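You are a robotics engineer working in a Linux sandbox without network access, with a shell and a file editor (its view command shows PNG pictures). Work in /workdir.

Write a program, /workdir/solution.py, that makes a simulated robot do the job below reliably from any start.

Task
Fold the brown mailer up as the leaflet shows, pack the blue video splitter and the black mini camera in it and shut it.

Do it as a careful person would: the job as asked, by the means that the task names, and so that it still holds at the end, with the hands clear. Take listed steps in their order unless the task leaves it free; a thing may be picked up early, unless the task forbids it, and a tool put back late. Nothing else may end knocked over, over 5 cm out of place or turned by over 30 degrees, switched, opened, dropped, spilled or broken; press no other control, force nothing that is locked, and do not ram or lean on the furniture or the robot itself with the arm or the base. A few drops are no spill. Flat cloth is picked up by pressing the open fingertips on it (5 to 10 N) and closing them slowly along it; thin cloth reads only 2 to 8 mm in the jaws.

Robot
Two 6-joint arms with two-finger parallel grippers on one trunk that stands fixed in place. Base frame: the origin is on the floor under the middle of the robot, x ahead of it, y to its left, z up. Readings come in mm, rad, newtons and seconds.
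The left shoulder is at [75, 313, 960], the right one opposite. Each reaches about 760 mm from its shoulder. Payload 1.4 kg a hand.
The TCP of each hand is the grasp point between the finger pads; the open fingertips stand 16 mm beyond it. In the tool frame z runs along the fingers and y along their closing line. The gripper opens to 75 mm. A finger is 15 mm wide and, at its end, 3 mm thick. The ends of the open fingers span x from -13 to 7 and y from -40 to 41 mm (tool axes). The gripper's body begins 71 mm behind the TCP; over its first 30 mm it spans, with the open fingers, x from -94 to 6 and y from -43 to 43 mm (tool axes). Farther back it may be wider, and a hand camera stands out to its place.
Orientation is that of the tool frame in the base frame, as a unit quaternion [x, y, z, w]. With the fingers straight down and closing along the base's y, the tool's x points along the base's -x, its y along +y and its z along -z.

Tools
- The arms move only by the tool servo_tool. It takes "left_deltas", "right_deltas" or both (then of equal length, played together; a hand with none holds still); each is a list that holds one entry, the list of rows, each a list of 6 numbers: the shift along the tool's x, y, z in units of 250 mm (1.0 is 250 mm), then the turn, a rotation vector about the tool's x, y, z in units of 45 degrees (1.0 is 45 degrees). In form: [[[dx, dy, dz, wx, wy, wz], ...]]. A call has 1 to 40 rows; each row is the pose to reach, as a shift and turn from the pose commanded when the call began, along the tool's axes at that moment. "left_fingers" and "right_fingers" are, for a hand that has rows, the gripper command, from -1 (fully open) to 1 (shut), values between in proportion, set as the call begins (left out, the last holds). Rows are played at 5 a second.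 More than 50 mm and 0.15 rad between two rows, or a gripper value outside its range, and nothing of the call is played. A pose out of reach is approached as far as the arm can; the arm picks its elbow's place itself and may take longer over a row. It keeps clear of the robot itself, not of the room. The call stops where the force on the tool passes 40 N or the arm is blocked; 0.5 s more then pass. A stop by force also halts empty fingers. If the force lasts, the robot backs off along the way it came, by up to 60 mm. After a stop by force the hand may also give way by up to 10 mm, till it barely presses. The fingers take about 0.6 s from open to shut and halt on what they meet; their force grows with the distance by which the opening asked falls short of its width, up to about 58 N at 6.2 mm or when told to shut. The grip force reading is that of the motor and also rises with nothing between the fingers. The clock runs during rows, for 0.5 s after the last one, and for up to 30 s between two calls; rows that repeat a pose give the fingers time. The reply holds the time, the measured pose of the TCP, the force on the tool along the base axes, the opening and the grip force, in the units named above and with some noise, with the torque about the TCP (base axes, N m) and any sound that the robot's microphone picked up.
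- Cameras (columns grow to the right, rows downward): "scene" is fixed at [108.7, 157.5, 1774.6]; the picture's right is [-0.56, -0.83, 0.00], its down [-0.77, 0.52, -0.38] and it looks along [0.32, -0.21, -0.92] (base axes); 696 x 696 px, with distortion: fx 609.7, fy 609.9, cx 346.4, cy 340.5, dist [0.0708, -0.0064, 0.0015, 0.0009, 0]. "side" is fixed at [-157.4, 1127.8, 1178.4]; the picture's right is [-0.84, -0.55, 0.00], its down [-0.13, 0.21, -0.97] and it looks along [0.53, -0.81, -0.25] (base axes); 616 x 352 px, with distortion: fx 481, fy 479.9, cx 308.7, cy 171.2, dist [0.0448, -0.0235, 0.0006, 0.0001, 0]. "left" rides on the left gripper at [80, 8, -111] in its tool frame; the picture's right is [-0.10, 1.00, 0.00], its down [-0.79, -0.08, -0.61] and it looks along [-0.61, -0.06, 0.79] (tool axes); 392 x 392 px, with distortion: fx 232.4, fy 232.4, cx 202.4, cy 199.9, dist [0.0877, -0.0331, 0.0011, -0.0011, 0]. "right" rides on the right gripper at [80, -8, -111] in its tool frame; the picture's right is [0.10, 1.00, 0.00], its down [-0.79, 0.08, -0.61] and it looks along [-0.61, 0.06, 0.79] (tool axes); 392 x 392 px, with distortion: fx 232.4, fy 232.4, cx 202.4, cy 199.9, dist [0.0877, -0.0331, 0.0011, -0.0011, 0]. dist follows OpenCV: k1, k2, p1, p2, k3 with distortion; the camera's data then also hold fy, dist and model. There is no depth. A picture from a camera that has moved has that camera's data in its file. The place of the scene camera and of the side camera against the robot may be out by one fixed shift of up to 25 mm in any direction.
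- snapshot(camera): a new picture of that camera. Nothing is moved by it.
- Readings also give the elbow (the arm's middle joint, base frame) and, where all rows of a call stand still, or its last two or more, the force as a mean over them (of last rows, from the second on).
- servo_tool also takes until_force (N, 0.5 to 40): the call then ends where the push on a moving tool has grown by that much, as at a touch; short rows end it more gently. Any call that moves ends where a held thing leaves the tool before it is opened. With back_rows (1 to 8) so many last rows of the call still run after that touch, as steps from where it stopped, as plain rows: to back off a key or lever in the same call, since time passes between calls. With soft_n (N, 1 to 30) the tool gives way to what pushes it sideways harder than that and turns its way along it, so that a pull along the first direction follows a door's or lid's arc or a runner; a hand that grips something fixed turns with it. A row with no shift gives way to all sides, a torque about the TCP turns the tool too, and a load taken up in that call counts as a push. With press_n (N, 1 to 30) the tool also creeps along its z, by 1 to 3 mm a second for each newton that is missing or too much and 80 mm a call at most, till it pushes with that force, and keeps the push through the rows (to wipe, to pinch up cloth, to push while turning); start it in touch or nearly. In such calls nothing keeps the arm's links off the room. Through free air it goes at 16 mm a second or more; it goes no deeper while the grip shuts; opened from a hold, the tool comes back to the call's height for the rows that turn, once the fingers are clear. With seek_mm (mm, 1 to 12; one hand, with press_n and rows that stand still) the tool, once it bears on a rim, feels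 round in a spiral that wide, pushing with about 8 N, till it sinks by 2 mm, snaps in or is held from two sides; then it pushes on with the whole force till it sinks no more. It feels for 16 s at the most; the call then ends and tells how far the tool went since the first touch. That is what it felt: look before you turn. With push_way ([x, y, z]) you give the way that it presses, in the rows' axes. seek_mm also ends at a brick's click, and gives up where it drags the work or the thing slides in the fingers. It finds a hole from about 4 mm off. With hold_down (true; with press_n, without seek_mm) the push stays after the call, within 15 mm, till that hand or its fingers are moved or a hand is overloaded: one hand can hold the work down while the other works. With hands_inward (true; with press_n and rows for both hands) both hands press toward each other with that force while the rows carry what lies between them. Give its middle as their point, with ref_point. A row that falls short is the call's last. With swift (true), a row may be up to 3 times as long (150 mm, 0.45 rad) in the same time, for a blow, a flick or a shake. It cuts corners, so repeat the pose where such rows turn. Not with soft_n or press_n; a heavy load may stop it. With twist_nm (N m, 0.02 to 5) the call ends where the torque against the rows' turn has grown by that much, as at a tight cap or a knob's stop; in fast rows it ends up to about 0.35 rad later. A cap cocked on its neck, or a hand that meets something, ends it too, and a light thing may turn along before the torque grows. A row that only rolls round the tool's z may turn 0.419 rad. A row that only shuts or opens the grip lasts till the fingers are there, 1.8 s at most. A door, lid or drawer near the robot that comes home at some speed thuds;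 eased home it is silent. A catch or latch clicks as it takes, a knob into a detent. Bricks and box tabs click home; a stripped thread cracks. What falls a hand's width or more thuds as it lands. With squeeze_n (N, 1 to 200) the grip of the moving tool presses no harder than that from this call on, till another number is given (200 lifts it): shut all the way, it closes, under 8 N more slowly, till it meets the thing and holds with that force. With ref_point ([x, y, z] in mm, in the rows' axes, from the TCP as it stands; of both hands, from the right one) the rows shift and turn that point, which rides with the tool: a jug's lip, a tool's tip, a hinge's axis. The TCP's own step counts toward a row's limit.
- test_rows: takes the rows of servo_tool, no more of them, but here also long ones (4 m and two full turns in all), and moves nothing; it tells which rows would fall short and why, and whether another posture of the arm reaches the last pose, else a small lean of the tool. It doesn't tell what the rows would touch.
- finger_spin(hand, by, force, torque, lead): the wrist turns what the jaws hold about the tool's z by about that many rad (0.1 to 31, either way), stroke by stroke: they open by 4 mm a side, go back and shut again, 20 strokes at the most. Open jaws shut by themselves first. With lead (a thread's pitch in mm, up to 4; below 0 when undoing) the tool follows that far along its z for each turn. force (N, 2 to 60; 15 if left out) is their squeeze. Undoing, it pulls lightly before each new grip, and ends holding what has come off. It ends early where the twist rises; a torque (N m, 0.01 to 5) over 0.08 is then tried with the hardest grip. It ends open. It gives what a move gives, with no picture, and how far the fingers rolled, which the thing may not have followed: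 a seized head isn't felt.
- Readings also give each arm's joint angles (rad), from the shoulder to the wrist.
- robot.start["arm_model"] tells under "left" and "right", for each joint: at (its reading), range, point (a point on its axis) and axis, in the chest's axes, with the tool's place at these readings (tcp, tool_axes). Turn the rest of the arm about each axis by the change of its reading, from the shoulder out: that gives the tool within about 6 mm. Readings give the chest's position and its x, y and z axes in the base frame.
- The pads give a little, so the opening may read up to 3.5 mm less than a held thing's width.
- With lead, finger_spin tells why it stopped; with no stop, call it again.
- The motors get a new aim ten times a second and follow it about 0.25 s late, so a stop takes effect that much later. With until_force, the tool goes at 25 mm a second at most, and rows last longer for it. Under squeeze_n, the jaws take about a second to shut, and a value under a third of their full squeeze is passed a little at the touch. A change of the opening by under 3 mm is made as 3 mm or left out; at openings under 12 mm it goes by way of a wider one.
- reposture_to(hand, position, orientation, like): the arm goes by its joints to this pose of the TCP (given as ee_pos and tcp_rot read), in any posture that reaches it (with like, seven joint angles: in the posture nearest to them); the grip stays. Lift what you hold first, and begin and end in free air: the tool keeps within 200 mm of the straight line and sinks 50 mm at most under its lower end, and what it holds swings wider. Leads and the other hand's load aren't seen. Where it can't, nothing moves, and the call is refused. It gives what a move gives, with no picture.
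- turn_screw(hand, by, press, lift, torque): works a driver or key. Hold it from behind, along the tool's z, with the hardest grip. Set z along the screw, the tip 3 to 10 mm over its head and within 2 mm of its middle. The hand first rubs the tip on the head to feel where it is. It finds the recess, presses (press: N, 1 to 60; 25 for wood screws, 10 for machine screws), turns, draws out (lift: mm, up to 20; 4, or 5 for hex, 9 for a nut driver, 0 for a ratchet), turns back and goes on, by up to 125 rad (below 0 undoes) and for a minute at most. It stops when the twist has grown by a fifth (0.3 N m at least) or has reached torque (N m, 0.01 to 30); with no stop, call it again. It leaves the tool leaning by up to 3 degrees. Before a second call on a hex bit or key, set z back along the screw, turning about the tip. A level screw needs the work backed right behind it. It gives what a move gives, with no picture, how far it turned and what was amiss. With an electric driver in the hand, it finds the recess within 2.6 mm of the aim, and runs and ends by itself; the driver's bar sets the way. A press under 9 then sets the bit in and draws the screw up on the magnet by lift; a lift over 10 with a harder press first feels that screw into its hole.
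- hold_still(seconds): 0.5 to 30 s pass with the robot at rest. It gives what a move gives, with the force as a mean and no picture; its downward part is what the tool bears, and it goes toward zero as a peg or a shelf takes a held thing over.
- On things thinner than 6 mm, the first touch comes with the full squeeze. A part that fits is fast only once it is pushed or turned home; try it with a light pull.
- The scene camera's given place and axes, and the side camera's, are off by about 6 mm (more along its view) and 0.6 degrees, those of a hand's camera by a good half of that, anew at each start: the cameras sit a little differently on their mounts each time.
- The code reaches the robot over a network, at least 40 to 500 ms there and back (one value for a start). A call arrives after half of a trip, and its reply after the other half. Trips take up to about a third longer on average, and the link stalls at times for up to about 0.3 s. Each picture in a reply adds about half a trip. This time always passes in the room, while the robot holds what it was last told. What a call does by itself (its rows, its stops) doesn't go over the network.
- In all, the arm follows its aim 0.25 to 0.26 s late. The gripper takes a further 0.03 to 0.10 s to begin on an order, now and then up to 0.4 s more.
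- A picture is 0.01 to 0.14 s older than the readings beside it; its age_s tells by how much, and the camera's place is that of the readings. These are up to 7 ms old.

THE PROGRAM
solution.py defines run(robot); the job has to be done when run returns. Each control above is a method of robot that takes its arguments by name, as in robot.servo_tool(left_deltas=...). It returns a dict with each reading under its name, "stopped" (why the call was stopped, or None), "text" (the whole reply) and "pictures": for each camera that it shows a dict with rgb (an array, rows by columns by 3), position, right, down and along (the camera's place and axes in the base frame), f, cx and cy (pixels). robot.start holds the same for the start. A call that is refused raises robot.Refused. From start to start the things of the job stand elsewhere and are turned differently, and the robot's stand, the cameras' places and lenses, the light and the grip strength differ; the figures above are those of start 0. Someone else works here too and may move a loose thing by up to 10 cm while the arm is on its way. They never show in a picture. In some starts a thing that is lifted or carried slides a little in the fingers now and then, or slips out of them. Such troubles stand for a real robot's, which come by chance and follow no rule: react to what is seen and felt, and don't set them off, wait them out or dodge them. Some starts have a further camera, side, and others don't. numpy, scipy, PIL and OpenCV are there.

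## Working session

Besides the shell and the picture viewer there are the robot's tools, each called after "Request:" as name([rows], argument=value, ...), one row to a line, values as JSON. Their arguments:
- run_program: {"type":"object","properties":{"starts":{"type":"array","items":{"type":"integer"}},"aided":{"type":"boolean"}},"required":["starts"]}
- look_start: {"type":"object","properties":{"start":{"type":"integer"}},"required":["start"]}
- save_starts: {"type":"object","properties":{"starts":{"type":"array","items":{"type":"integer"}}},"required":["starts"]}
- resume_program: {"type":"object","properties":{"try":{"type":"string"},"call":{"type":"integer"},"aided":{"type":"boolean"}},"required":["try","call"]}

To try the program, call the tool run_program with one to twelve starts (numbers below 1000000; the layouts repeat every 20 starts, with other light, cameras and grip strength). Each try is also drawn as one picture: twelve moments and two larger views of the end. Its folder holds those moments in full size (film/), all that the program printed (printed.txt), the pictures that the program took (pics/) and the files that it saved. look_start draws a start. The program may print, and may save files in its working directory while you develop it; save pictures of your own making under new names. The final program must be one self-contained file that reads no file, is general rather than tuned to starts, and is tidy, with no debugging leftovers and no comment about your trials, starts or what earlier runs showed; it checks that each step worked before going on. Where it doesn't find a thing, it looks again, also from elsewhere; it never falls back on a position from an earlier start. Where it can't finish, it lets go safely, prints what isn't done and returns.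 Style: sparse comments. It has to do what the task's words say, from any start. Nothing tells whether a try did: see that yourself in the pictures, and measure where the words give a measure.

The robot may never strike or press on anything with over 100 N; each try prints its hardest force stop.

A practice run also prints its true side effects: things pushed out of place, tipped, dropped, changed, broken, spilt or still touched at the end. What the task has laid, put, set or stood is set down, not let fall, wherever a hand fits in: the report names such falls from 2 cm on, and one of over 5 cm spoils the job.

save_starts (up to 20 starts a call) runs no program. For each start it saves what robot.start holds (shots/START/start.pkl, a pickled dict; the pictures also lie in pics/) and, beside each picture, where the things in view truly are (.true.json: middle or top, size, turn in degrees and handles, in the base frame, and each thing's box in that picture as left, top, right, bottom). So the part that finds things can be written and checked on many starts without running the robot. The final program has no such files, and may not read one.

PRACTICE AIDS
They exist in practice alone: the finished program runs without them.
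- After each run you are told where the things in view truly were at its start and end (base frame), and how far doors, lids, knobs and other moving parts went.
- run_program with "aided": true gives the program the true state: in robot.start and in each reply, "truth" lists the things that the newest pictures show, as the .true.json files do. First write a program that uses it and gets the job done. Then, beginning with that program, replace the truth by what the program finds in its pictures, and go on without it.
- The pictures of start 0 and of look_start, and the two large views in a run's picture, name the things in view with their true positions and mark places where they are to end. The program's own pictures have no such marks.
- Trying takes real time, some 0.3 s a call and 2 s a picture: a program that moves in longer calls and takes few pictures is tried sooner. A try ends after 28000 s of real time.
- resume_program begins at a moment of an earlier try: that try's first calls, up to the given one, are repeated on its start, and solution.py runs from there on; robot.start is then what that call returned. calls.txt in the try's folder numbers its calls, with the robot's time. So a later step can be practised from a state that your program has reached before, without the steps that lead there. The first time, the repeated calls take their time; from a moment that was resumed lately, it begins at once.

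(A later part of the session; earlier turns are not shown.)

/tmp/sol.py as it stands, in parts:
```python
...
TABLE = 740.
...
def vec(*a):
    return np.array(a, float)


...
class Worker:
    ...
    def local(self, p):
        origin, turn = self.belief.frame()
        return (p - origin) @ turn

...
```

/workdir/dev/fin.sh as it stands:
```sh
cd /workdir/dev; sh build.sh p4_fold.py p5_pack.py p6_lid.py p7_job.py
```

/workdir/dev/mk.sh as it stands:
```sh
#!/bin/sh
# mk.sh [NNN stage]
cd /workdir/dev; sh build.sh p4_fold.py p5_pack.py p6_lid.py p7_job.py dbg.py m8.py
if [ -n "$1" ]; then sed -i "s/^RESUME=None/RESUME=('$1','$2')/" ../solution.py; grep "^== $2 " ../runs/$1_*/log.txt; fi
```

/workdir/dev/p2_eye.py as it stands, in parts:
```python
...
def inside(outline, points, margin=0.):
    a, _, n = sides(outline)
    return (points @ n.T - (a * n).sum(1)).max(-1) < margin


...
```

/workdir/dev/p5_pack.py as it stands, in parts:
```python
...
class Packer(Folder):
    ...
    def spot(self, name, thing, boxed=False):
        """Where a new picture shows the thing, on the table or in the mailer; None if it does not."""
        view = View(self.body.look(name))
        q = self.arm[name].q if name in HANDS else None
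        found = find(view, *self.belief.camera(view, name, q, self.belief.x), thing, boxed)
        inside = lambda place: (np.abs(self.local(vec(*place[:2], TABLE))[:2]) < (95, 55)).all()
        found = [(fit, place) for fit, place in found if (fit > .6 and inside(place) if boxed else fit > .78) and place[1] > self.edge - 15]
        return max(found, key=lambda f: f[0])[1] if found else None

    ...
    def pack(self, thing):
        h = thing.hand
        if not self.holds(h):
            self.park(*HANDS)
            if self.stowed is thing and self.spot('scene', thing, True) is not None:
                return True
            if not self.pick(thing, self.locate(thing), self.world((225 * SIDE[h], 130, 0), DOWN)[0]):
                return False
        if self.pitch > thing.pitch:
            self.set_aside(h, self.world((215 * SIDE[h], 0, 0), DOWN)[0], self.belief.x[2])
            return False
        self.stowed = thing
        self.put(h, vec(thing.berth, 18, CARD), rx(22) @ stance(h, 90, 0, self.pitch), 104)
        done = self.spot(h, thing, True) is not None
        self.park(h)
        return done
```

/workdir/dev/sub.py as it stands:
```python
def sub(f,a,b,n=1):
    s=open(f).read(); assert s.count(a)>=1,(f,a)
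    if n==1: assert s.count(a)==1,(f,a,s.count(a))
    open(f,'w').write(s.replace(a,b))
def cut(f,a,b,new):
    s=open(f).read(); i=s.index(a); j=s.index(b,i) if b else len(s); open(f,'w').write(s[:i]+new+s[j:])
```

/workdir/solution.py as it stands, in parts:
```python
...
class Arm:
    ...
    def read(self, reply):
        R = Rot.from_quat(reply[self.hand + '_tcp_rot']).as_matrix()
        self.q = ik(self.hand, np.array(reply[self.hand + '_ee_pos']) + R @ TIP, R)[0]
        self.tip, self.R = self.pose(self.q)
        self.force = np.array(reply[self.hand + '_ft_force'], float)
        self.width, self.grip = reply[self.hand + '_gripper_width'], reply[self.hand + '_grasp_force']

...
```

View /tmp/a.png

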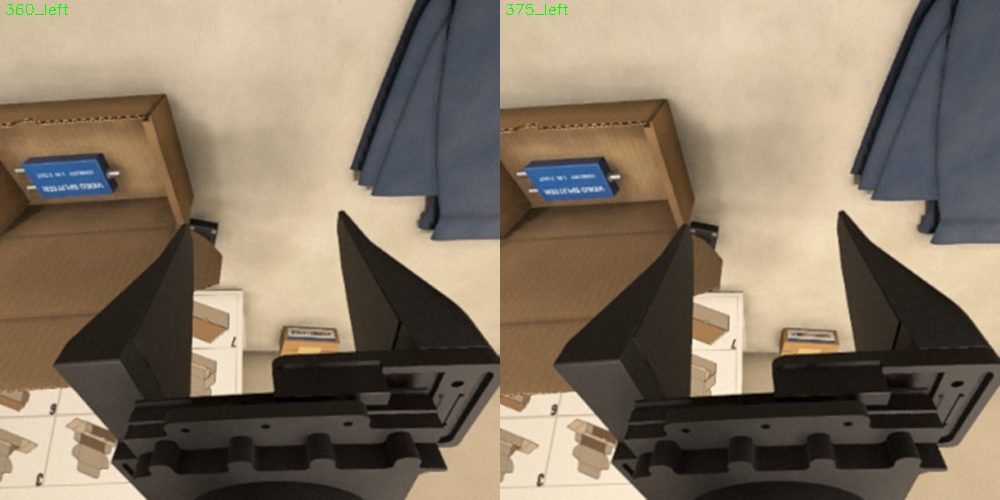

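```bash
cd /workdir/dev; cat > /tmp/ed.py <<'EOF'
from sub import *
f='p5_pack.py'
sub(f,'''        inside = lambda place: (np.abs(self.local(vec(*place[:2], TABLE))[:2]) < (95, 55)).all()
        found = [(fit, place) for fit, place in found if (fit > .6 and inside(place) if boxed else fit > .78) and place[1] > self.edge - 15]
''','''        packed = lambda place: self.folded and (np.abs(self.local(vec(*place[:2], TABLE))[:2]) < (95, 55)).all()
        found = [(fit, place) for fit, place in found
                 if fit > (.6 if boxed else .78) and packed(place) == boxed and place[1] > self.edge - 15]
''')
EOF
PYTHONPATH=. python3 /tmp/ed.py; grep -n "folded" p*.py | grep -v "p3_old\|p3_job"; sh mk.sh; timeout 500 python3 dry.py 1019 2>&1 | tail -20; cat p4_fold.py
```

```text
p4_fold.py:217:            self.insist('a front ear is not folded', lambda: self.front_ear(OTHER[h]), OTHER[h])
p4_fold.py:293:        self.folded = True
p5_pack.py:82:    folded, stowed = False, None
p5_pack.py:90:        if self.folded:
p5_pack.py:126:        """Draws the folded mailer by a side wall to this far beside its station; False if it is there already."""
p5_pack.py:128:        if not self.folded or abs(self.belief.x[1] - goal[1]) < 55 and not askew:
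p5_pack.py:145:        packed = lambda place: self.folded and (np.abs(self.local(vec(*place[:2], TABLE))[:2]) < (95, 55)).all()
p5_pack.py:245:        """Moves a thing to where the blank neither sweeps over it nor, once folded, hides it."""
p7_job.py:28:                self.set_aside(h, self.world((230 * SIDE[h], 125 * (not self.folded), 0), DOWN)[0], self.belief.x[2])
   lock:12 left platform 12
   lock:12 left platform 12
   grip the video splitter 595,-198,205 -> 30,205,15,-6,64
Traceback (most recent call last):
  File "<string>", line 1694, in run
  File "<string>", line 1518, in work
  File "<string>", line 724, in insist
  File "<string>", line 1658, in g
  File "<string>", line 1576, in mark
_pickle.PicklingError: Can't pickle <class '__main__.Thing'>: attribute lookup Thing on __main__ failed

During handling of the above exception, another exception occurred:

Traceback (most recent call last):
  File "/workdir/dev/dry.py", line 55, in <module>
    f=Fake(i); G['run'](f); print('start',i,'time',round(f.t),'calls',f.n)
               ~~~~~~~~^^^
  File "<string>", line 1695, in run
  File "<string>", line 1576, in mark
_pickle.PicklingError: Can't pickle <class '__main__.Thing'>: attribute lookup Thing on __main__ failed


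# ---------------------------------------------------------------- folding

class Folder(Worker):
    def pry(self, h, hinge, way, length, O, force, lift, upto):
        """Lands an open finger beside a flat panel, leans its pad on the edge and raises it by friction."""
        outer = 16 * O[:, 1] * np.sign(O[:, 1] @ way)
        pad = lambda p, f=NONE, *own: (p - outer, O, np.r_[f, np.cross(outer, f)], *own)
        hinge = hinge * (1, 1, 0)
        spot = hinge + way * (length + 6)
        self.go({h: [pad(spot + 35 * Z), pad(spot + 10 * Z, NONE, 15)]}, {h: 32}, rest=1)
        self.check(h)
        self.go({h: [pad(spot + 2 * Z, NONE, 5), pad(spot, -2 * Z, 5)]})
        hinge[2] = (self.tip(h) + outer)[2]
        for k in range(3):
            self.go({h: [pad(hinge + way * (length - 2), -(3 + k) * way - (2 - .5 * k) * Z, 3)]})
            reach = (self.tip(h) + outer - hinge) @ way
            if reach < length:
                break
        row = lambda a, share=1: pad(hinge + spoke(way, a) * (reach - 1), -force * spoke(way, a) + spoke(way, a + 90) * lift * share)
        start = np.degrees(15 / length)
        self.go({h: [pad(hinge + way * (reach - 1), -force * way - 2 * Z)] * 2 + [row(start * k, k) for k in (.25, .5, .75, 1)]})
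        if np.linalg.norm(self.tip(h) + outer - hinge) > reach - 14:
            self.go({h: [row(a) for a in np.linspace(start, upto, 7)[1:]]}, step=10, rest=1)
        end = self.tip(h) + outer
        self.go({h: [pad(end - 4 * Z + 6 * way), pad(end + 20 * way), pad(end + 22 * way + 16 * Z)]}, step=12)

    def lift(self, h, hinge, way, length, O, force, lift, angles, width):
        """Leans a pad on the edge of a panel that stands a little off the table, and raises it further."""
        outer = width / 2 * O[:, 1] * np.sign(O[:, 1] @ way)
        depth = min(length * spoke(way, angles[0])[2] - 3, 16)
        pad = lambda a, gap, f=NONE: (hinge + length * spoke(way, a) - depth * (Z + way * abs(O[2, 1])) + gap * way - outer,
                                      O, np.r_[f, np.cross(outer, f)])
        row = lambda a, share: pad(a, -1, -force * spoke(way, a) + spoke(way, a + 90) * lift * share)
        self.go({h: [(pad(angles[0], 14)[0] + 40 * Z, O), pad(angles[0], 14)]}, {h: width}, step=25)
        self.go({h: [pad(angles[0], 0), row(angles[0], 0)] + [row(a, 1) for a in np.linspace(*angles, 9)[1:]]}, step=10, rest=2)
        p = self.tip(h)
        self.go({h: [(p + 8 * way - 6 * Z, O), (p + 34 * way - 6 * Z, O), (p + 36 * way + 20 * Z, O)]}, step=15)

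    def arc(self, hinge, way, length, angles, O, push, overlap=13):
        """Carries a raised panel round its crease: by its edge while it rises, by its face from there on."""
        def row(a):
            p = length * spoke(way, a) - overlap * Z + 4 * way if a < 90 else (length - overlap) * spoke(way, a) + 4 * spoke(way, a - 90)
            along = max(a + 90, 150)
            return np.maximum(hinge + p, (-999, -999, 6)), O(a), push * spoke(way, along) / np.sin(np.radians(along - a))
        return [row(a) for a in angles]

    def meet(self, row, gap):
        """Comes down beside a panel and takes up the push gently, since a knock would jar the holding hand."""
        p, O, f = row
        return [(p + gap + 30 * Z, O), (p + gap, O), (p, O, NONE, 5), (p, O, f / 4), (p, O, f / 2), (p, O, f * 3 / 4)]

    def back_ear(self, h):
        s, o, name = SIDE[h], OTHER[h], h + ' back ear'
        hinge, way = vec(105 * s, 82, CARD / 2), s * U
        front = self.lean(h, [(172 * s, 82, 90), (65 * s, 82, 90)], out=10, least=4)
        O = lambda a: stance(h, 0, front, np.interp(a, (90, 150), (15, 5)))
        hold = stance(o, 15, self.lean(o, [(-62 * s, 40, 100)], 15, 14), 14)
        pressing = self.pressing(-62 * s, 40, hold, 18)
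        self.unpark(*HANDS)
        holding = np.linalg.norm(self.aim(o)[0] - pressing[-1][0]) < 12
        self.go({h: self.up(h) + [((150 * s, 82, 90), O(0))], o: pressing[-1:] if holding else self.up(o) * 3 + pressing}, {h: 0, o: 0})
        if self.belief.fold(name) < 14:
            self.pry(h, hinge, way, 54, O(0), 4.5, 1.8, 60)
            self.belief.expect({name: 24}, 10)
        a = self.measure(h, name, 0, 100)
        if a >= 14:
            rows = self.arc(hinge, way, 54, np.linspace(a, 160, 10), O, 2)
            self.go({h: self.meet(rows[0], 16 * way) + rows + [((65 * s, 82, 7), O(170), -4 * Z, 3)]}, {h: 0}, step=20, rest=4)
            self.go({h: self.arc(hinge, way, 54, (150, 125, 100, 80), O, 0) + [((128 * s, 82, 85), O(0))]}, step=25)
            self.belief.expect({name: 92}, 6)
            return self.measure(h, name, 0, 120) > 76

    def ear_pose(self, h, wall, front):
        """The hand on a back ear, with the back wall at this angle."""
        O = stance(h, 0, front)
        return vec(105 * SIDE[h], 59, 1.5) + 52 * spoke(V, 46 + wall) + 10 * O[:, 2], O

    def ear_lean(self, h, wall, less=60):
        return self.lean(h, [self.ear_pose(h, wall, 0)[0] + Z * z for z in (0, 70)], least=int(max(wall - less, -12)))

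    def press_base(self):
        O = stance('right', 90, 0, 25)
        self.go({'right': self.up('right', 140) + [((80, 35, 140), O)] + self.pressing(52, 33, O, 24)}, {'right': 31})

    def find_back(self):
        """A back wall that was let go has sunk, and its weight may have tipped the blank."""
        if self.belief.fold('back') > 48:
            if self.arm['right'].aim[2][2] > -5:
                self.press_base()
            self.belief.expect({'back': min(self.belief.fold('back'), 48) - 6}, 10)
            self.measure('left', 'back', 0, 70)

    def take_ear(self, h):
        lean = self.ear_lean(h, self.belief.fold('back'))
        off = lambda d: (self.ear_pose(h, self.belief.fold('back'), lean)[0] - d * stance(h, 0, lean)[:, 2], stance(h, 0, lean))

        def take():
            self.rise(h)
            self.go({h: self.up(h, 110) + [off(80), off(42)]}, {h: 45}, rest=1)
            self.check(h)
            self.go({h: [off(0)]}, step=20)
            self.pinch(h)
            return True
        self.insist('the back wall was not raised', take, h)
        return lean

    def leave_ear(self, h):
        p, O = self.aim(h)
        if self.arm[h].aim[2][2] < -4:
            self.go({h: [(p, O)]})
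        self.go({h: [(p, O)]}, {h: 35}, rest=2)
        self.go({h: [(p - 40 * O[:, 2] + 10 * Z, O), (p - 50 * O[:, 2] + 35 * Z, rx(6) @ O)]})

    def raise_back(self, lean, goal, most):
        """Both hands turn the back wall upright by its ears, stroke by stroke, and carry the mailer to the goal."""
        wall, start = self.belief.fold('back'), self.belief.x[POSE].copy()
        pose = lambda h, more=0: self.ear_pose(h, wall + more, lean[h] + more)
        while wall < 89:
            gain, ways = min(92 - wall, 58 - max(lean.values())), {h: [] for h in HANDS}
            for k in np.linspace(.125, 1, 8):
                self.belief.x[POSE] = start + (goal - start) * np.clip((k - .25) / .75, 0, 1)
                for h in HANDS:
                    ways[h].append(self.world(*pose(h, gain * min(1, k * 1.15)), -2.5 * Z))
            wall, start, lean = wall + gain, goal, {h: a + gain for h, a in lean.items()}
            self.belief.expect({'back': wall}, 4)
            self.body.move(ways, step=25, rest=2)
            for h in HANDS:
                if wall < 89 or lean[h] > most + 4:
                    self.go({h: [pose(h)]}, {h: 24}, rest=1)
                    lean[h] = self.ear_lean(h, wall, 60 if wall < 89 else wall - most)
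                    self.go({h: [pose(h)]})
                    self.pinch(h)
        return lean

    def rock(self, way, edge, beyond, force, angle):
        """Both hands tilt the mailer over an edge of its base, so that the table bends the panel beyond that edge."""
        held, pivot = {h: self.aim(h) for h in HANDS}, edge * way

        def row(h, a, share):
            R, f = ex(np.cross(Z, way) * np.radians(a)), -force * share * Z
            p = pivot + R @ (held[h][0] - pivot)
            return p - (1.2 * way + abs(way[0]) * V) * a, R @ held[h][1], np.r_[f, np.cross((beyond * way - (p - pivot) * np.abs(way)), f)]
        angles = np.linspace(0, angle, 8)
        self.go({h: [row(h, a, min(a / 12, 1)) for a in angles] for h in HANDS}, rest=6)
        self.go({h: [row(h, a, .5) for a in (*angles[-2:1:-1], 7, 4.5, 2.5, 1, 0)] for h in HANDS})

    def station(self):
        """Where both hands reach all round the mailer."""
        return vec(400, max(np.interp(self.edge, (-372, -222), (-15, 100)), self.edge + 322), -90)

    def square_up(self):
        self.find_back()
        lean = self.raise_back({h: self.take_ear(h) for h in HANDS}, self.station(), 25)
        self.rock(-V, 59, 38, 3.5, 40)
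        self.leave_ear('right')
        self.go({'left': [self.ear_pose('left', 92 - less, lean['left'] - less) for less in (12, 24, 34)]})
        self.belief.expect({'back': 58, 'front': 15}, 4)
        self.see('right', 12, 4) or self.see('scene', 60, 15)
        self.press_base()
        self.leave_ear('left')
        self.belief.expect({'back': 43}, 6)
        return self.measure('left', 'back', 0, 70) > 25

    def front_wall(self):
        h, hinge = 'left', vec(-62, -59, CARD / 2)
        low = stance(h, 90, 14, 5)
        aside = [((-120, -50, 110), stance(h, 60, 6, 15))] if self.aim(h)[0][1] > -40 else []
        self.go({h: self.up(h, 110) + aside + [((-62, -115, 80), low)]}, {h: 40}, rest=1)
        a = self.measure(h, 'front', 0, 90)
        if a < 24:
            self.lift(h, hinge, -V, 68, low, 4.5, 4, (a, 72), 40)
            self.belief.expect({'front': 30}, 10)
            a = self.measure(h, 'front', 0, 60)
        if a > 18:
            O = lambda a: stance(h, 90, np.interp(a, (25, 60, 90, 150), (10, 14, 14, 5)), np.interp(a, (20, 90), (10, 25)))
            rows = self.arc(hinge, -V, 68, np.linspace(a, 170, 12), O, 4.5)
            self.go({h: self.meet(rows[0], -14 * V) + rows + [((-62, -4, 7), O(170), -8 * Z)]}, {h: 0}, step=20, rest=25)
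            self.go({h: self.arc(hinge, -V, 68, (150, 125, 100, 80), O, 0) + [((-72, -85, 105), O(80))]}, step=25)
            self.belief.expect({'front': 92, 'left front ear': -42, 'right front ear': -42}, 6)
            return self.measure(h, 'front', 0, 120) > 76

    def pinch_front(self, h):
        O = stance(h, 90, 0, 25)
        grip = lambda z: (vec(72 * SIDE[h], -59, 1.5) + 40 * spoke(-V, self.belief.fold('front')) + z * Z, O)
        self.go({h: self.up(h, 110) + [grip(68), grip(42)]}, {h: 50}, rest=1)
        self.check(h)
        self.go({h: [grip(0)]}, step=25)
        self.pinch(h)
        self.go({h: [(*grip(0), -10 * Z)]})
        return True

    def leave_front(self, h):
        p, O = self.aim(h)
        self.go({h: [(p, O)]})
        self.go({}, {h: 45}, rest=1)
        self.go({h: [(p + 70 * Z, O)]})

    def front_ear(self, h):
        s, name, O = SIDE[h], h + ' front ear', stance(h, 10, 8, 10)
        at = lambda out, back, z=44: ((s * (105 + out), -59 + back, z), O)
        self.rise(h)
        self.go({h: self.up(h, 115) + [at(38, -42, 115), at(38, -42, 80)]}, {h: 0})
        self.check(h)
        path = [at(38, -42), at(38, -15), at(30, 10), at(15, 27), at(0, 32), at(-20, 28), at(-34, 18)]
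        self.go({h: path + [(*at(-39, 8), -3 * V)]}, step=20, rest=5)
        self.go({h: path[:3:-1] + [at(16, 32), at(22, 28, 110)]}, step=25)
        self.belief.expect({name: 92}, 6)
        return self.measure(h, name, 0, 120) > 76

    def front_ears(self):
        for h in HANDS:
            self.insist('the front wall was not held', lambda: self.pinch_front(h), h)
            if h == 'right':
                self.leave_front('left')
            self.insist('a front ear is not folded', lambda: self.front_ear(OTHER[h]), OTHER[h])
        return True

    def hold_back_wall(self):
        self.find_back()
        lean = {'left': self.take_ear('left')}
        if self.arm['right'].width < 10:
            self.leave_front('right')
        lean['right'] = self.take_ear('right')
        self.raise_back(lean, self.station() + (10, 0, 0), 44)
        for h in HANDS:
            self.rock(SIDE[h] * U, 108.5, 30, 2, 38)
            self.belief.expect({h + ' outer': 14}, 4)
        self.go({'right': [(*self.aim('right'), -12 * Z)]})
        self.leave_ear('left')
        return self.measure('scene', 'back', 40, 100) > 82

    def side_wall(self, h):
        s = SIDE[h]
        way, foot = s * U, vec(108.5 * s, -12, CARD / 2)
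        flat = stance(h, 0, 8, 12)
        self.go({h: self.up(h, 120) + [((200 * s, -22, 110), stance(h, 0, 25, 12)), ((215 * s, -22, 100), flat)]}, {h: 60}, rest=1)
        a = self.measure(h, h + ' outer', 0, 60)
        if a < 20:
            self.lift(h, foot, way, 141, flat, 2.2, 1.2, (a, 68), 60)
            self.belief.expect({h + ' outer': 30}, 6)
            self.belief.expect({h + ' top': 2, h + ' inner': 2}, 4)
            a = self.measure(h, h + ' outer', 0, 60)
        if a < 15:
            return False
        O = lambda a: stance(h, 0, np.interp(a, (20, 50), (30, 47)), np.interp(a, (50, 92), (12, 6)))
        rows = self.arc(foot + 44 * V, way, 141, np.linspace(a, 92, 8), O, 1.2, 17)
        start = rows[0][0] + 14 * way
        self.go({h: [(start + 50 * Z - 20 * V, O(a)), (start + 25 * Z, O(a)), (start, O(a))] + rows}, {h: 0}, step=22)
        inner = lambda u, z, width, f=NONE: (vec((u + width / 2) * s, 34, z), stance(h, 0, 47), f)
        self.go({h: [inner(92, 110, 0, -2 * way), inner(84, 97, 0, -2 * way - Z)]}, step=12)
        self.go({h: [inner(81, 94, 60, -way - 1.5 * Z)]}, {h: 60}, step=12, rest=1)
        self.go({h: [inner(82, 75, 60, -way - 5 * Z), inner(74, 55, 60, -4.5 * Z), inner(70, 38, 60, -3 * Z)]}, step=12)
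        self.go({h: [inner(80, 33, 42, -Z)]}, {h: 42}, step=12, rest=1)
        self.lock(h)
        self.go({h: [self.side_pose(h)]}, step=20)
        self.belief.expect({h + name: 90 for name in (' outer', ' top', ' inner', ' front ear', ' back ear')}, 2)
        return True

    def lock(self, h):
        """Pinches the doubled wall lightly, pushes it down with the gripper's body until both tabs click, then seats it."""
        at = lambda z, force=0: (vec(105 * SIDE[h], 34, z), stance(h, 0, 50), np.r_[-force * Z, 45 * force * U])
        home = self.body.clicks + 2
        for _ in range(6):
            with suppress(Upset):
                self.go({h: [at(32)]}, {h: 0}, step=8, rest=3)
            with suppress(Upset):
                self.go({}, {h: 0}, rest=1, squeeze_n=6)
                self.go({h: [at(26, 12), at(21, 19)]}, step=3, rest=3)
            clicked = self.body.clicks >= home
            with suppress(Upset):
                self.go({h: [at(19, 26)]}, step=3, rest=3)
            self.go({h: [(self.tip(h) + 4 * Z, at(0)[1])]})
            self.go({h: [at(33)]}, {h: 30}, squeeze_n=200, rest=1)
            if clicked:
                return
        raise Failed(f'lock the {h} wall')

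    def side_pose(self, h, up=0):
        return vec(105 * SIDE[h], -8 - .3 * up, 50 + up), stance(h, 0, 42)

    def side_walls(self):
        self.insist('the left wall is not locked', lambda: self.side_wall('left'), 'left', tries=3)
        self.pinch('left', 5)
        self.go({'left': [(*self.side_pose('left'), -10 * Z)]})
        self.leave_ear('right')
        self.insist('the right wall is not locked', lambda: self.side_wall('right'), 'right', tries=3)
        self.go({'left': [self.side_pose('left')]})
        self.go({}, {'left': 30}, rest=1)
        self.go({h: [self.side_pose(h, 65)] for h in HANDS})
        self.belief.expect({'back': 90, 'front': 90}, 1)
        self.folded = True
        self.park(*HANDS)
        return True
```

```bash
cd /workdir/dev; cat p1_arm.py
```

```text
# ---------------------------------------------------------------- arms

LOW = vec(-2.583, -1.536, 0.035, -1.536, 0.035, -2.059)
HIGH = vec(3.019, 2.059, 3.054, 1.536, 3.107, 2.059)
STIFF = vec(80, 80, 80, 10, 10, 10) * 1000           # N mm per rad
DEAD = np.radians([.25, .72, .48, .4, .3, .33])      # joint friction, as an angle
WRIST = vec(-44, 0, -166.3)


def fk(hand, q):
    """Fingertip, orientation, joint points and joint axes."""
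    s, d = SIGN[hand], np.degrees(q)
    foot = vec(60, 300 * s, 960)
    R = rz(-s * d[0])
    across, shoulder = R[:, 1], foot + R @ (20, 0, 0)
    R = R @ ry(d[1])
    elbow = shoulder + R @ (0, 0, 264)
    R = R @ ry(d[2] - 90)
    knuckle = elbow + R @ (245, 0, 60)
    R = R @ ry(d[3] - 90)
    wrist, fifth = knuckle + R @ (0, 0, -74), s * R[:, 0]
    R = R @ rx(s * (d[4] - 90)) @ rz(s * d[5])
    axes = np.array([(0, 0, -s), across, across, across, fifth, s * R[:, 2]])
    R = R @ DOWN
    return wrist + R @ (TIP - WRIST), R, np.array([foot, shoulder, elbow, knuckle, wrist, wrist]), axes


def ik(hand, tip, R):
    """Joint angles and how far they stay from their ends (rad)."""
    s = SIGN[hand]
    w = tip + R @ (WRIST - TIP) - (60, 300 * s, 960)
    azimuth = np.arctan2(w[1], w[0])
    M = rz(-np.degrees(azimuth)) @ R @ DOWN
    pitch, yaw, roll = np.arctan2(M[0, 2], M[2, 2]), -np.arcsin(np.clip(M[1, 2], -1, 1)), np.arctan2(M[1, 0], M[1, 1])
    x, z = np.hypot(w[0], w[1]) - 20 + 74 * np.sin(pitch), w[2] + 74 * np.cos(pitch)
    fore = np.hypot(245, 60)
    c = (x * x + z * z - 264 ** 2 - fore ** 2) / (2 * 264 * fore)
    bend = np.arccos(np.clip(c, -1, 1))
    q2 = np.arctan2(x, z) - np.arctan2(fore * np.sin(bend), 264 + fore * np.cos(bend))
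    q3 = bend + np.arctan2(60, 245)
    q = vec(-s * azimuth, q2, q3, pitch + np.pi - q2 - q3, np.pi / 2 + s * yaw, s * roll)
    return q, min((q - LOW).min(), (HIGH - q).min(), (1 - c) * 5)


def jacobian(hand, q):
    tip, _, points, axes = fk(hand, q)
    return np.c_[np.cross(axes, tip - points), axes].T


def between(a, b, share):
    return a[0] + (b[0] - a[0]) * share, a[1] @ ex(rv(a[1].T @ b[1]) * share)


class Arm:
    """One arm: turns wanted fingertip poses and pushes into commands for its soft joints."""

    def __init__(self, hand, reply):
        self.hand, self.offset, self.slack = hand, np.zeros(6), np.zeros(3)
        self.read(reply)
        self.halt()
        self.lose(0, 0)

    def pose(self, q):
        tip, R = fk(self.hand, q + self.offset)[:2]
        return tip + self.slack, R

    def read(self, reply):
        R = Rot.from_quat(reply[self.hand + '_tcp_rot']).as_matrix()
        self.q = ik(self.hand, np.array(reply[self.hand + '_ee_pos']) + R @ TIP, R)[0]
        self.tip, self.R = self.pose(self.q)
        self.force = np.array(reply[self.hand + '_ft_force'], float)
        self.width, self.grip = reply[self.hand + '_gripper_width'], reply[self.hand + '_grasp_force']

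    def halt(self):
        self.aim, self.q_aim, self.drag = (self.tip, self.R, np.zeros(6)), self.q, np.zeros(6)

    def lever(self):
        """How a shift and turn of the base frame moves the tool."""
        return np.block([[np.eye(3), np.cross(np.eye(3), self.tip).T], [np.zeros((3, 3)), np.eye(3)]])

    def spread(self, shift, turn):
        back = np.linalg.inv(self.lever())
        return back @ np.diag(np.repeat((shift, turn), 3) ** 2) @ back.T

    def lose(self, shift, turn, sent=None):
        """The command has jumped to about this pose, or else the measured one."""
        self.sent, self.doubt = sent or fk(self.hand, self.q)[:2], self.spread(shift, turn)

    def anchor(self):
        """Hanging free, the arm shows where its command truly is."""
        if not self.aim[2].any():
            (p, R), (p0, R0), H = fk(self.hand, self.q)[:2], fk(self.hand, self.q_aim)[:2], self.lever()
            if np.linalg.norm(p - p0) > 18:
                self.doubt = self.doubt + self.spread(20, .06)
            gain = self.doubt @ H.T @ np.linalg.inv(H @ self.doubt @ H.T + np.diag(np.repeat((2.2, .008), 3) ** 2))
            shift, turn = np.split(gain @ np.r_[p - p0, rv(R @ R0.T)], 2)
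            self.doubt = self.doubt - gain @ H @ self.doubt
            self.sent = ex(turn) @ (self.sent[0] - p) + p + shift + np.cross(turn, p), ex(turn) @ self.sent[1]

    def correct(self, error):
        self.offset, self.slack = np.radians(error[:6]), error[6:9].copy()
        self.tip, self.R = self.pose(self.q)
        self.aim = (*self.pose(self.q_aim), self.aim[2])

    def spare(self, tip, R):
        """How far this pose lies within the arm's reach, roughly in mm."""
        q, margin = ik(self.hand, tip, R)
        q = q - self.offset
        return min(200 * np.r_[q - LOW, HIGH - q].min() - 10, 100 * (q[2] - .55) + 200 * min(margin, 0))

    def plan(self, way, step, turn):
        """Wanted (tip, R, push) for every row."""
        rows, (p0, R0, f0) = [], self.aim
        for p, R, f, *own in way:
            w, f = rv(R0.T @ R), np.r_[f, 0, 0, 0][:6]
            n = max(np.linalg.norm(p - p0) / (own[0] if own else step), np.linalg.norm(w) / turn,
                    np.linalg.norm((f - f0)[:3]) / 5, 1)
            n = int(np.ceil(n - 1e-3))
            rows += [(p0 + (p - p0) * k / n, R0 @ ex(w * k / n), f0 + (f - f0) * k / n) for k in range(1, n + 1)]
            p0, R0, f0 = p, R, f
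        return rows

    def command(self, row):
        q = np.clip(ik(self.hand, row[0] - self.slack, row[1])[0] - self.offset, LOW + .07, HIGH - .07)
        self.drag = np.clip(self.drag + (q - self.q_aim) / np.radians(.15), -1, 1)
        self.aim, self.q_aim = row, q
        q = q + DEAD * self.drag + jacobian(self.hand, q).T @ row[2] / STIFF
        return fk(self.hand, np.clip(q, LOW + .07, HIGH - .07))[:2]

    def delta(self, pose, since):
        (p, R), (p0, R0) = pose, since
        return np.r_[R0.T @ (p - R @ TIP - p0 + R0 @ TIP) / 250, rv(R0.T @ R) / (np.pi / 4)]


class Body:
    def __init__(self, robot):
        self.robot, self.reply = robot, robot.start
        self.arm = {h: Arm(h, robot.start) for h in HANDS}
        self.clicks, self.slackened = 0, []

    def take(self, reply):
        self.reply = reply
        for arm in self.arm.values():
            arm.read(reply)

    def move(self, ways, jaws=None, step=42, turn=.12, rest=0, **options):
        """Plays ways of (tip, R, push) for one hand or both."""
        while self.slackened:
            arm = self.arm[self.slackened.pop()]
            held, arm.aim = arm.aim, (*arm.aim[:2], np.zeros(6))
            if held[2].any():
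                self.move({arm.hand: [held]})
        ways = {**{h: [self.arm[h].aim] for h in jaws or {}}, **ways}
        if not ways:
            return
        rows = {h: self.arm[h].plan(way, step, turn) for h, way in ways.items()}
        rows = {h: [self.arm[h].aim] + r + r[-1:] * (max(map(len, rows.values())) + rest - len(r)) for h, r in rows.items()}
        played = [(0, {h: self.arm[h].sent for h in rows})]
        for k in range(1, max(map(len, rows.values()))):
            last, now = played[-1][1], {h: self.arm[h].command(rows[h][k]) for h in rows}
            d = np.array([self.arm[h].delta(now[h], last[h]) for h in rows])
            n = int(max(np.linalg.norm(d[:, :3], axis=1).max() / .19, np.linalg.norm(d[:, 3:], axis=1).max() / .18)) + 1
            played += [(k, {h: between(last[h], now[h], j / n) for h in rows}) for j in range(1, n + 1)]
        for first in range(0, len(played) - 1, 40):
            part, args = played[first:first + 41], dict(options)
            for h in rows:
                arm = self.arm[h]
                args[h + '_deltas'] = [[arm.delta(row[h], arm.sent).tolist() for _, row in part[1:]]]
                if jaws and h in jaws:
                    args[h + '_fingers'] = float(np.clip(1 - jaws[h] / 37.5, -1, 1))
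                arm.sent = part[-1][1][h]
            self.take(self.robot.servo_tool(**args))
            text = self.reply['text']
            self.clicks += text.count('click')
            if self.reply['stopped']:
                self.slackened = [h for h in HANDS if h not in rows]
                for h, arm in self.arm.items():
                    arm.lose(4, .015)
                    if h in rows:
                        arm.halt()
                row = re.search(r'stopped in row (\d+).*left the tool', text)
                if not row:
                    raise Upset
                k = part[min(int(row[1]), len(part) - 1)][0]
                return self.move({h: r[min(k, len(r) - 1 - rest):len(r) - rest] for h, r in rows.items()},
                                 jaws, step, turn, rest, **options)
            short = re.search(r'(\w+) hand out of reach.*row (\d+): .*short by ([\d.]+) mm', text)
            if short:
                return self.give_up(rows, *part[min(int(short[2]), len(part) - 1) - 1:][:2], short[1], float(short[3]))

    def give_up(self, rows, reached, barred, hand, short):
        """The robot ended the call between these two rows, at the end of its reach or to keep clear of itself."""
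        share = np.clip(1 - short / (np.linalg.norm(barred[1][hand][0] - reached[1][hand][0]) + .1), 0, 1)
        for h, way in rows.items():
            self.arm[h].command(way[min(reached[0], barred[0] - 1)])
            self.arm[h].lose(6, .03, between(reached[1][h], barred[1][h], share))
        if any(np.linalg.norm(way[-1][0] - self.arm[h].aim[0]) > 12 for h, way in rows.items()):
            raise Upset

    def look(self, camera):
        if camera in HANDS:      # the links swing on after the motors have stopped
            self.take(self.robot.hold_still(seconds=.6))
        return self.robot.snapshot(camera=camera)['pictures'][camera]
```

```bash
cd /workdir/dev; sed -i 's/self.stowed is thing and/self.stowed == thing.name and/; s/self.stowed = thing$/self.stowed = thing.name/' p5_pack.py; grep -n stowed p5_pack.py; sh mk.sh; timeout 550 python3 dry.py 1019 2>&1 | tail -8; sh fin.sh; wc ../solution.py; python3 -m pyflakes ../solution.py 2>&1 | head; grep -n "open(\|pickle\|log(\|print(" ../solution.py; awk 'length>140' ../solution.py | wc -l
```

```text
82:    folded, stowed = False, None
267:            if self.stowed == thing.name and self.spot('scene', thing, True) is not None:
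274:        self.stowed = thing.name
   grip the video splitter 599,-200,143 -> 26,143,26,0,75
  ROUTE park right [0, 17, 1] 7,17 enough 12 old 7 193,253,121 -> 277,-64,245
   lock:12 left platform 12
   lock:12 left platform 12
   grip the video splitter 595,-198,205 -> 30,205,15,-6,64
   grip the mini camera 556,269,23 -> 5,113,5,0,75
The mailer is packed and shut.
start 1019 time 563 calls 254
 1528 10473 77966 ../solution.py
python3.13: No module named pyflakes
338:    return np.log((rgb[..., 0] + 8) / (rgb[..., 2] + 8))
351:        self.light = np.log(self.rgb.mean(2) + 8)
1520:            print('The mailer is packed and shut.')
1522:            print(f'Stopped at: {error}. Not done:', ', '.join(dict.fromkeys(step[0] for step in steps)))
0
```

```bash
cd /workdir; python3 - <<'EOF'
import ast,re,collections
s=open('solution.py').read(); t=ast.parse(s)
defs=[n.name for n in ast.walk(t) if isinstance(n,(ast.FunctionDef,ast.ClassDef))]
for n in t.body:
    if isinstance(n,ast.Assign):
        defs+=[x.id for tt in n.targets for x in ast.walk(tt) if isinstance(x,ast.Name)]
    if isinstance(n,(ast.Import,ast.ImportFrom)): defs+=[a.asname or a.name for a in n.names]
for d in set(defs):
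    if len(re.findall(r'\b'+d+r'\b',s))<2: print('unused',d)
print([l for l in s.split('\n') if '#' in l and '-----' not in l])
EOF
cp solution.py dev/final_057.py
```

```text
unused run
['STIFF = vec(80, 80, 80, 10, 10, 10) * 1000           # N mm per rad', 'DEAD = np.radians([.25, .72, .48, .4, .3, .33])      # joint friction, as an angle', '        if camera in HANDS:      # the links swing on after the motors have stopped']
```

Request:
run_program(starts=[1019,2000,2001,2003,2005,2006,2009,2011,2012,2014,2015])

```text
start 1019: the program ran to its end; ended at 713 s after 348 calls; force stops 0; side effects: none; picture: runs/057_start1019/film.png
truly, at the start (base frame, mm): brown mailer middle [388.0, 49.0, 741.0], turned -106.0 degrees; blue video splitter middle [599.0, -200.0, 750.0], turned 143.0 degrees; brown mailer inside top [392.0, 48.0, 743.0], turned -106.0 degrees; black mini camera middle [556.0, 269.0, 751.0], turned 23.0 degrees; folded work shorts middle [408.0, 528.0, 764.0], turned -89.0 degrees; folded work shorts middle [402.0, 519.0, 748.0], turned -91.0 degrees; top tool cabinet drawer middle [551.0, -650.0, 872.0], slid to 0.0 (shut 0.0, open 375.0); brown mailer right inner wall middle [329.0, -159.0, 741.0], turned to 0.0 degrees (shut 90.0, open 0.0); brown mailer left inner wall middle [447.0, 258.0, 741.0], turned to 0.0 degrees (shut 90.0, open 0.0); second tool cabinet drawer middle [551.0, -650.0, 779.0], slid to 0.0 (shut 0.0, open 375.0); brown mailer right wall top middle [339.0, -124.0, 741.0], turned to 0.0 degrees (shut 90.0, open 0.0); brown mailer left front ear middle [336.0, 201.0, 741.0], turned to -0.0 degrees (shut 90.0, open 0.0); brown mailer left wall top middle [437.0, 222.0, 741.0], turned to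 0.0 degrees (shut 90.0, open 0.0); brown mailer right outer wall middle [349.0, -88.0, 741.0], turned to -0.0 degrees (shut 90.0, open 0.0); brown mailer left outer wall middle [427.0, 186.0, 741.0], turned to -0.0 degrees (shut 90.0, open 0.0); brown mailer right back ear middle [440.0, -102.0, 741.0], turned to 0.0 degrees (shut 90.0, open 0.0)
truly, at the end (base frame, mm): brown mailer middle [380.0, 63.0, 741.0], turned -88.0 degrees; blue video splitter middle [397.0, 40.0, 753.0], turned -88.0 degrees; brown mailer inside top [384.0, 64.0, 743.0], turned -88.0 degrees; black mini camera middle [394.0, 123.0, 754.0], turned 1.0 degrees; folded work shorts middle [408.0, 528.0, 764.0], turned -89.0 degrees; folded work shorts middle [402.0, 519.0, 748.0], turned -91.0 degrees; brown mailer left wall top middle [377.0, 169.0, 810.0], turned to 89.0 degrees (shut 90.0, open 0.0); brown mailer left front ear middle [344.0, 168.0, 774.0], turned to 89.5 degrees (shut 90.0, open 0.0); top tool cabinet drawer middle [551.0, -650.0, 872.0], slid to 0.0 (shut 0.0, open 375.0); brown mailer left outer wall middle [377.0, 172.0, 776.0], turned to 89.6 degrees (shut 90.0, open 0.0); brown mailer left inner wall middle [377.0, 165.0, 776.0], turned to 90.4 degrees (shut 90.0, open 0.0); brown mailer left lid wing middle [378.0, 161.0, 782.0], turned to 89.1 degrees (shut 90.0, open 0.0); brown mailer left back ear middle [409.0, 169.0, 774.0], turned to 89.5 degrees (shut 90.0, open 0.0); second tool cabinet drawer middle [551.0, -650.0, 779.0], slid to 0.0 (shut 0.0, open 375.0)
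truly, parts that move: top tool cabinet drawer slides from 0 (shut) to 375 (open) mm: 0 at the start, 0 to 0 on the way, 0 at the end; brown mailer right inner wall turns from 90 (shut) to 0 (open) degrees: 0 at the start, 0 to 108.5 on the way, 90.4 at the end; brown mailer left inner wall turns from 90 (shut) to 0 (open) degrees: 0 at the start, 0 to 105.3 on the way, 90.4 at the end; second tool cabinet drawer slides from 0 (shut) to 375 (open) mm: 0 at the start, 0 to 0 on the way, 0 at the end; brown mailer right wall top turns from 90 (shut) to 0 (open) degrees: 0 at the start, 0 to 98 on the way, 89.1 at the end; brown mailer left front ear turns from 90 (shut) to 0 (open) degrees: -0 at the start, -77.3 to 172 on the way, 89.5 at the end; brown mailer left wall top turns from 90 (shut) to 0 (open) degrees: 0 at the start, 0 to 97.8 on the way, 89 at the end; brown mailer right outer wall turns from 90 (shut) to 0 (open) degrees: -0 at the start, -0.1 to 90.4 on the way, 89.6 at the end
The mailer is packed and shut.

start 2000: the program ran to its end; ended at 751 s after 363 calls; force stops 0; side effects: none; picture: runs/057_start2000/film.png
truly, at the start (base frame, mm): brown mailer middle [388.0, 78.0, 741.0], turned -107.0 degrees; blue video splitter middle [634.0, -148.0, 750.0], turned 117.0 degrees; brown mailer inside top [392.0, 77.0, 743.0], turned -107.0 degrees; black mini camera middle [640.0, 245.0, 751.0], turned -14.0 degrees; brown mailer left front ear middle [337.0, 230.0, 741.0], turned to -0.0 degrees (shut 90.0, open 0.0); brown mailer left outer wall middle [428.0, 215.0, 741.0], turned to -0.0 degrees (shut 90.0, open 0.0); brown mailer left wall top middle [439.0, 251.0, 741.0], turned to 0.0 degrees (shut 90.0,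 open 0.0); brown mailer front wall middle [299.0, 105.0, 741.0], turned to 0.0 degrees (shut 90.0, open 0.0); brown mailer left inner wall middle [450.0, 286.0, 741.0], turned to 0.0 degrees (shut 90.0, open 0.0); brown mailer left back ear middle [513.0, 178.0, 741.0], turned to 0.0 degrees (shut 90.0, open 0.0); top tool cabinet drawer middle [551.0, -600.0, 872.0], slid to 0.0 (shut 0.0, open 375.0); brown mailer back wall middle [477.0, 52.0, 741.0], turned to -0.0 degrees (shut 90.0, open 0.0); brown mailer right front ear middle [263.0, -21.0, 741.0], turned to -0.0 degrees (shut 90.0, open 0.0); second tool cabinet drawer middle [551.0, -600.0, 779.0], slid to 0.0 (shut 0.0, open 375.0); brown mailer right outer wall middle [347.0, -58.0, 741.0], turned to -0.0 degrees (shut 90.0, open 0.0); brown mailer left lid wing middle [600.0, 143.0, 741.0], turned to 0.0 degrees (shut 90.0, open 0.0)
truly, at the end (base frame, mm): brown mailer middle [375.0, 98.0, 741.0], turned -88.0 degrees; blue video splitter middle [394.0, 77.0, 753.0], turned -87.0 degrees; brown mailer inside top [379.0, 98.0, 743.0], turned -88.0 degrees; black mini camera middle [388.0, 158.0, 754.0], turned -89.0 degrees; folded work shorts middle [408.0, 578.0, 764.0], turned -89.0 degrees; folded work shorts middle [402.0, 569.0, 748.0], turned -91.0 degrees; brown mailer left wall top middle [372.0, 203.0, 810.0], turned to 88.3 degrees (shut 90.0, open 0.0); brown mailer left front ear middle [339.0, 202.0, 774.0], turned to 89.5 degrees (shut 90.0, open 0.0); brown mailer left outer wall middle [372.0, 207.0, 776.0], turned to 89.6 degrees (shut 90.0, open 0.0); brown mailer left inner wall middle [372.0, 200.0, 776.0], turned to 91.1 degrees (shut 90.0, open 0.0); brown mailer left lid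 wing middle [373.0, 196.0, 782.0], turned to 89.1 degrees (shut 90.0, open 0.0); brown mailer left back ear middle [404.0, 204.0, 774.0], turned to 89.5 degrees (shut 90.0, open 0.0); top tool cabinet drawer middle [551.0, -600.0, 872.0], slid to 0.0 (shut 0.0, open 375.0); second tool cabinet drawer middle [551.0, -600.0, 779.0], slid to 0.0 (shut 0.0, open 375.0); brown mailer front wall middle [316.0, 96.0, 775.0], turned to 89.3 degrees (shut 90.0, open 0.0); brown mailer tuck flap middle [319.0, 96.0, 774.0], turned to 88.4 degrees (shut 90.0, open 0.0)
truly, parts that move: brown mailer left front ear turns from 90 (shut) to 0 (open) degrees: -0 at the start, -77.3 to 172 on the way, 89.5 at the end; brown mailer left outer wall turns from 90 (shut) to 0 (open) degrees: -0 at the start, -0.1 to 90.4 on the way, 89.6 at the end; brown mailer left wall top turns from 90 (shut) to 0 (open) degrees: 0 at the start, 0 to 97.9 on the way, 88.3 at the end; brown mailer front wall turns from 90 (shut) to 0 (open) degrees: 0 at the start, 0 to 161 on the way, 89.3 at the end; brown mailer left inner wall turns from 90 (shut) to 0 (open) degrees: 0 at the start, 0 to 111.2 on the way, 91.1 at the end; brown mailer left back ear turns from 90 (shut) to 0 (open) degrees: 0 at the start, 0 to 172 on the way, 89.5 at the end; top tool cabinet drawer slides from 0 (shut) to 375 (open) mm: 0 at the start, 0 to 0 on the way, 0 at the end; brown mailer back wall turns from 90 (shut) to 0 (open) degrees: -0 at the start, -0 to 91.7 on the way, 91.1 at the end
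The mailer is packed and shut.

start 2001: the program ran to its end; ended at 669 s after 351 calls; force stops 0; side effects: none; picture: runs/057_start2001/film.png
truly, at the start (base frame, mm): brown mailer middle [391.0, 34.0, 741.0], turned -120.0 degrees; blue video splitter middle [596.0, -238.0, 750.0], turned -26.0 degrees; brown mailer inside top [394.0, 32.0, 743.0], turned -120.0 degrees; black mini camera middle [642.0, 243.0, 751.0], turned -34.0 degrees; brown mailer left front ear middle [376.0, 194.0, 741.0], turned to -0.0 degrees (shut 90.0, open 0.0); brown mailer front wall middle [310.0, 80.0, 741.0], turned to 0.0 degrees (shut 90.0, open 0.0); brown mailer left outer wall middle [461.0, 158.0, 741.0], turned to 0.0 degrees (shut 90.0, open 0.0); brown mailer left wall top middle [480.0, 190.0, 741.0], turned to -0.0 degrees (shut 90.0, open 0.0); brown mailer left inner wall middle [498.0, 222.0, 741.0], turned to -0.0 degrees (shut 90.0, open 0.0); brown mailer left back ear middle [535.0, 103.0, 741.0], turned to 0.0 degrees (shut 90.0, open 0.0); top tool cabinet drawer middle [551.0, -700.0, 872.0], slid to 0.0 (shut 0.0, open 375.0); brown mailer back wall middle [471.0, -12.0, 741.0], turned to 0.0 degrees (shut 90.0, open 0.0); brown mailer right front ear middle [246.0, -34.0, 742.0], turned to -0.0 degrees (shut 90.0, open 0.0); second tool cabinet drawer middle [551.0, -700.0, 779.0], slid to 0.0 (shut 0.0, open 375.0); brown mailer right outer wall middle [320.0, -90.0, 741.0], turned to -0.0 degrees (shut 90.0, open 0.0); folded work shorts middle [408.0, 478.0, 764.0], turned -89.0 degrees
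truly, at the end (base frame, mm): brown mailer middle [394.0, 25.0, 741.0], turned -86.0 degrees; blue video splitter middle [415.0, 4.0, 753.0], turned 94.0 degrees; brown mailer inside top [398.0, 25.0, 743.0], turned -86.0 degrees; black mini camera middle [408.0, 85.0, 754.0], turned -88.0 degrees; folded work shorts middle [408.0, 478.0, 764.0], turned -89.0 degrees; folded work shorts middle [402.0, 469.0, 748.0], turned -91.0 degrees; top tool cabinet drawer middle [551.0, -700.0, 872.0], slid to 0.0 (shut 0.0, open 375.0); brown mailer left wall top middle [387.0, 130.0, 810.0], turned to 88.0 degrees (shut 90.0, open 0.0); brown mailer left front ear middle [354.0, 127.0, 774.0], turned to 89.6 degrees (shut 90.0, open 0.0)
truly, parts that move: brown mailer left front ear turns from 90 (shut) to 0 (open) degrees: -0 at the start, -77.2 to 172 on the way, 89.6 at the end; brown mailer front wall turns from 90 (shut) to 0 (open) degrees: 0 at the start, 0 to 161 on the way, 89.3 at the end; brown mailer left outer wall turns from 90 (shut) to 0 (open) degrees: 0 at the start, -0.1 to 90.4 on the way, 89.6 at the end; brown mailer left wall top turns from 90 (shut) to 0 (open) degrees: -0 at the start, -0 to 97.8 on the way, 88 at the end; brown mailer left inner wall turns from 90 (shut) to 0 (open) degrees: -0 at the start, -0 to 111.3 on the way, 91.2 at the end; brown mailer left back ear turns from 90 (shut) to 0 (open) degrees: 0 at the start, 0 to 172 on the way, 89.5 at the end; top tool cabinet drawer slides from 0 (shut) to 375 (open) mm: 0 at the start, 0 to 0 on the way, 0 at the end; brown mailer back wall turns from 90 (shut) to 0 (open) degrees: 0 at the start, 0 to 91.7 on the way, 91 at the end
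The mailer is packed and shut.

start 2003: the program ran to its end; ended at 603 s after 334 calls; force stops 0; side effects: none; picture: runs/057_start2003/film.png
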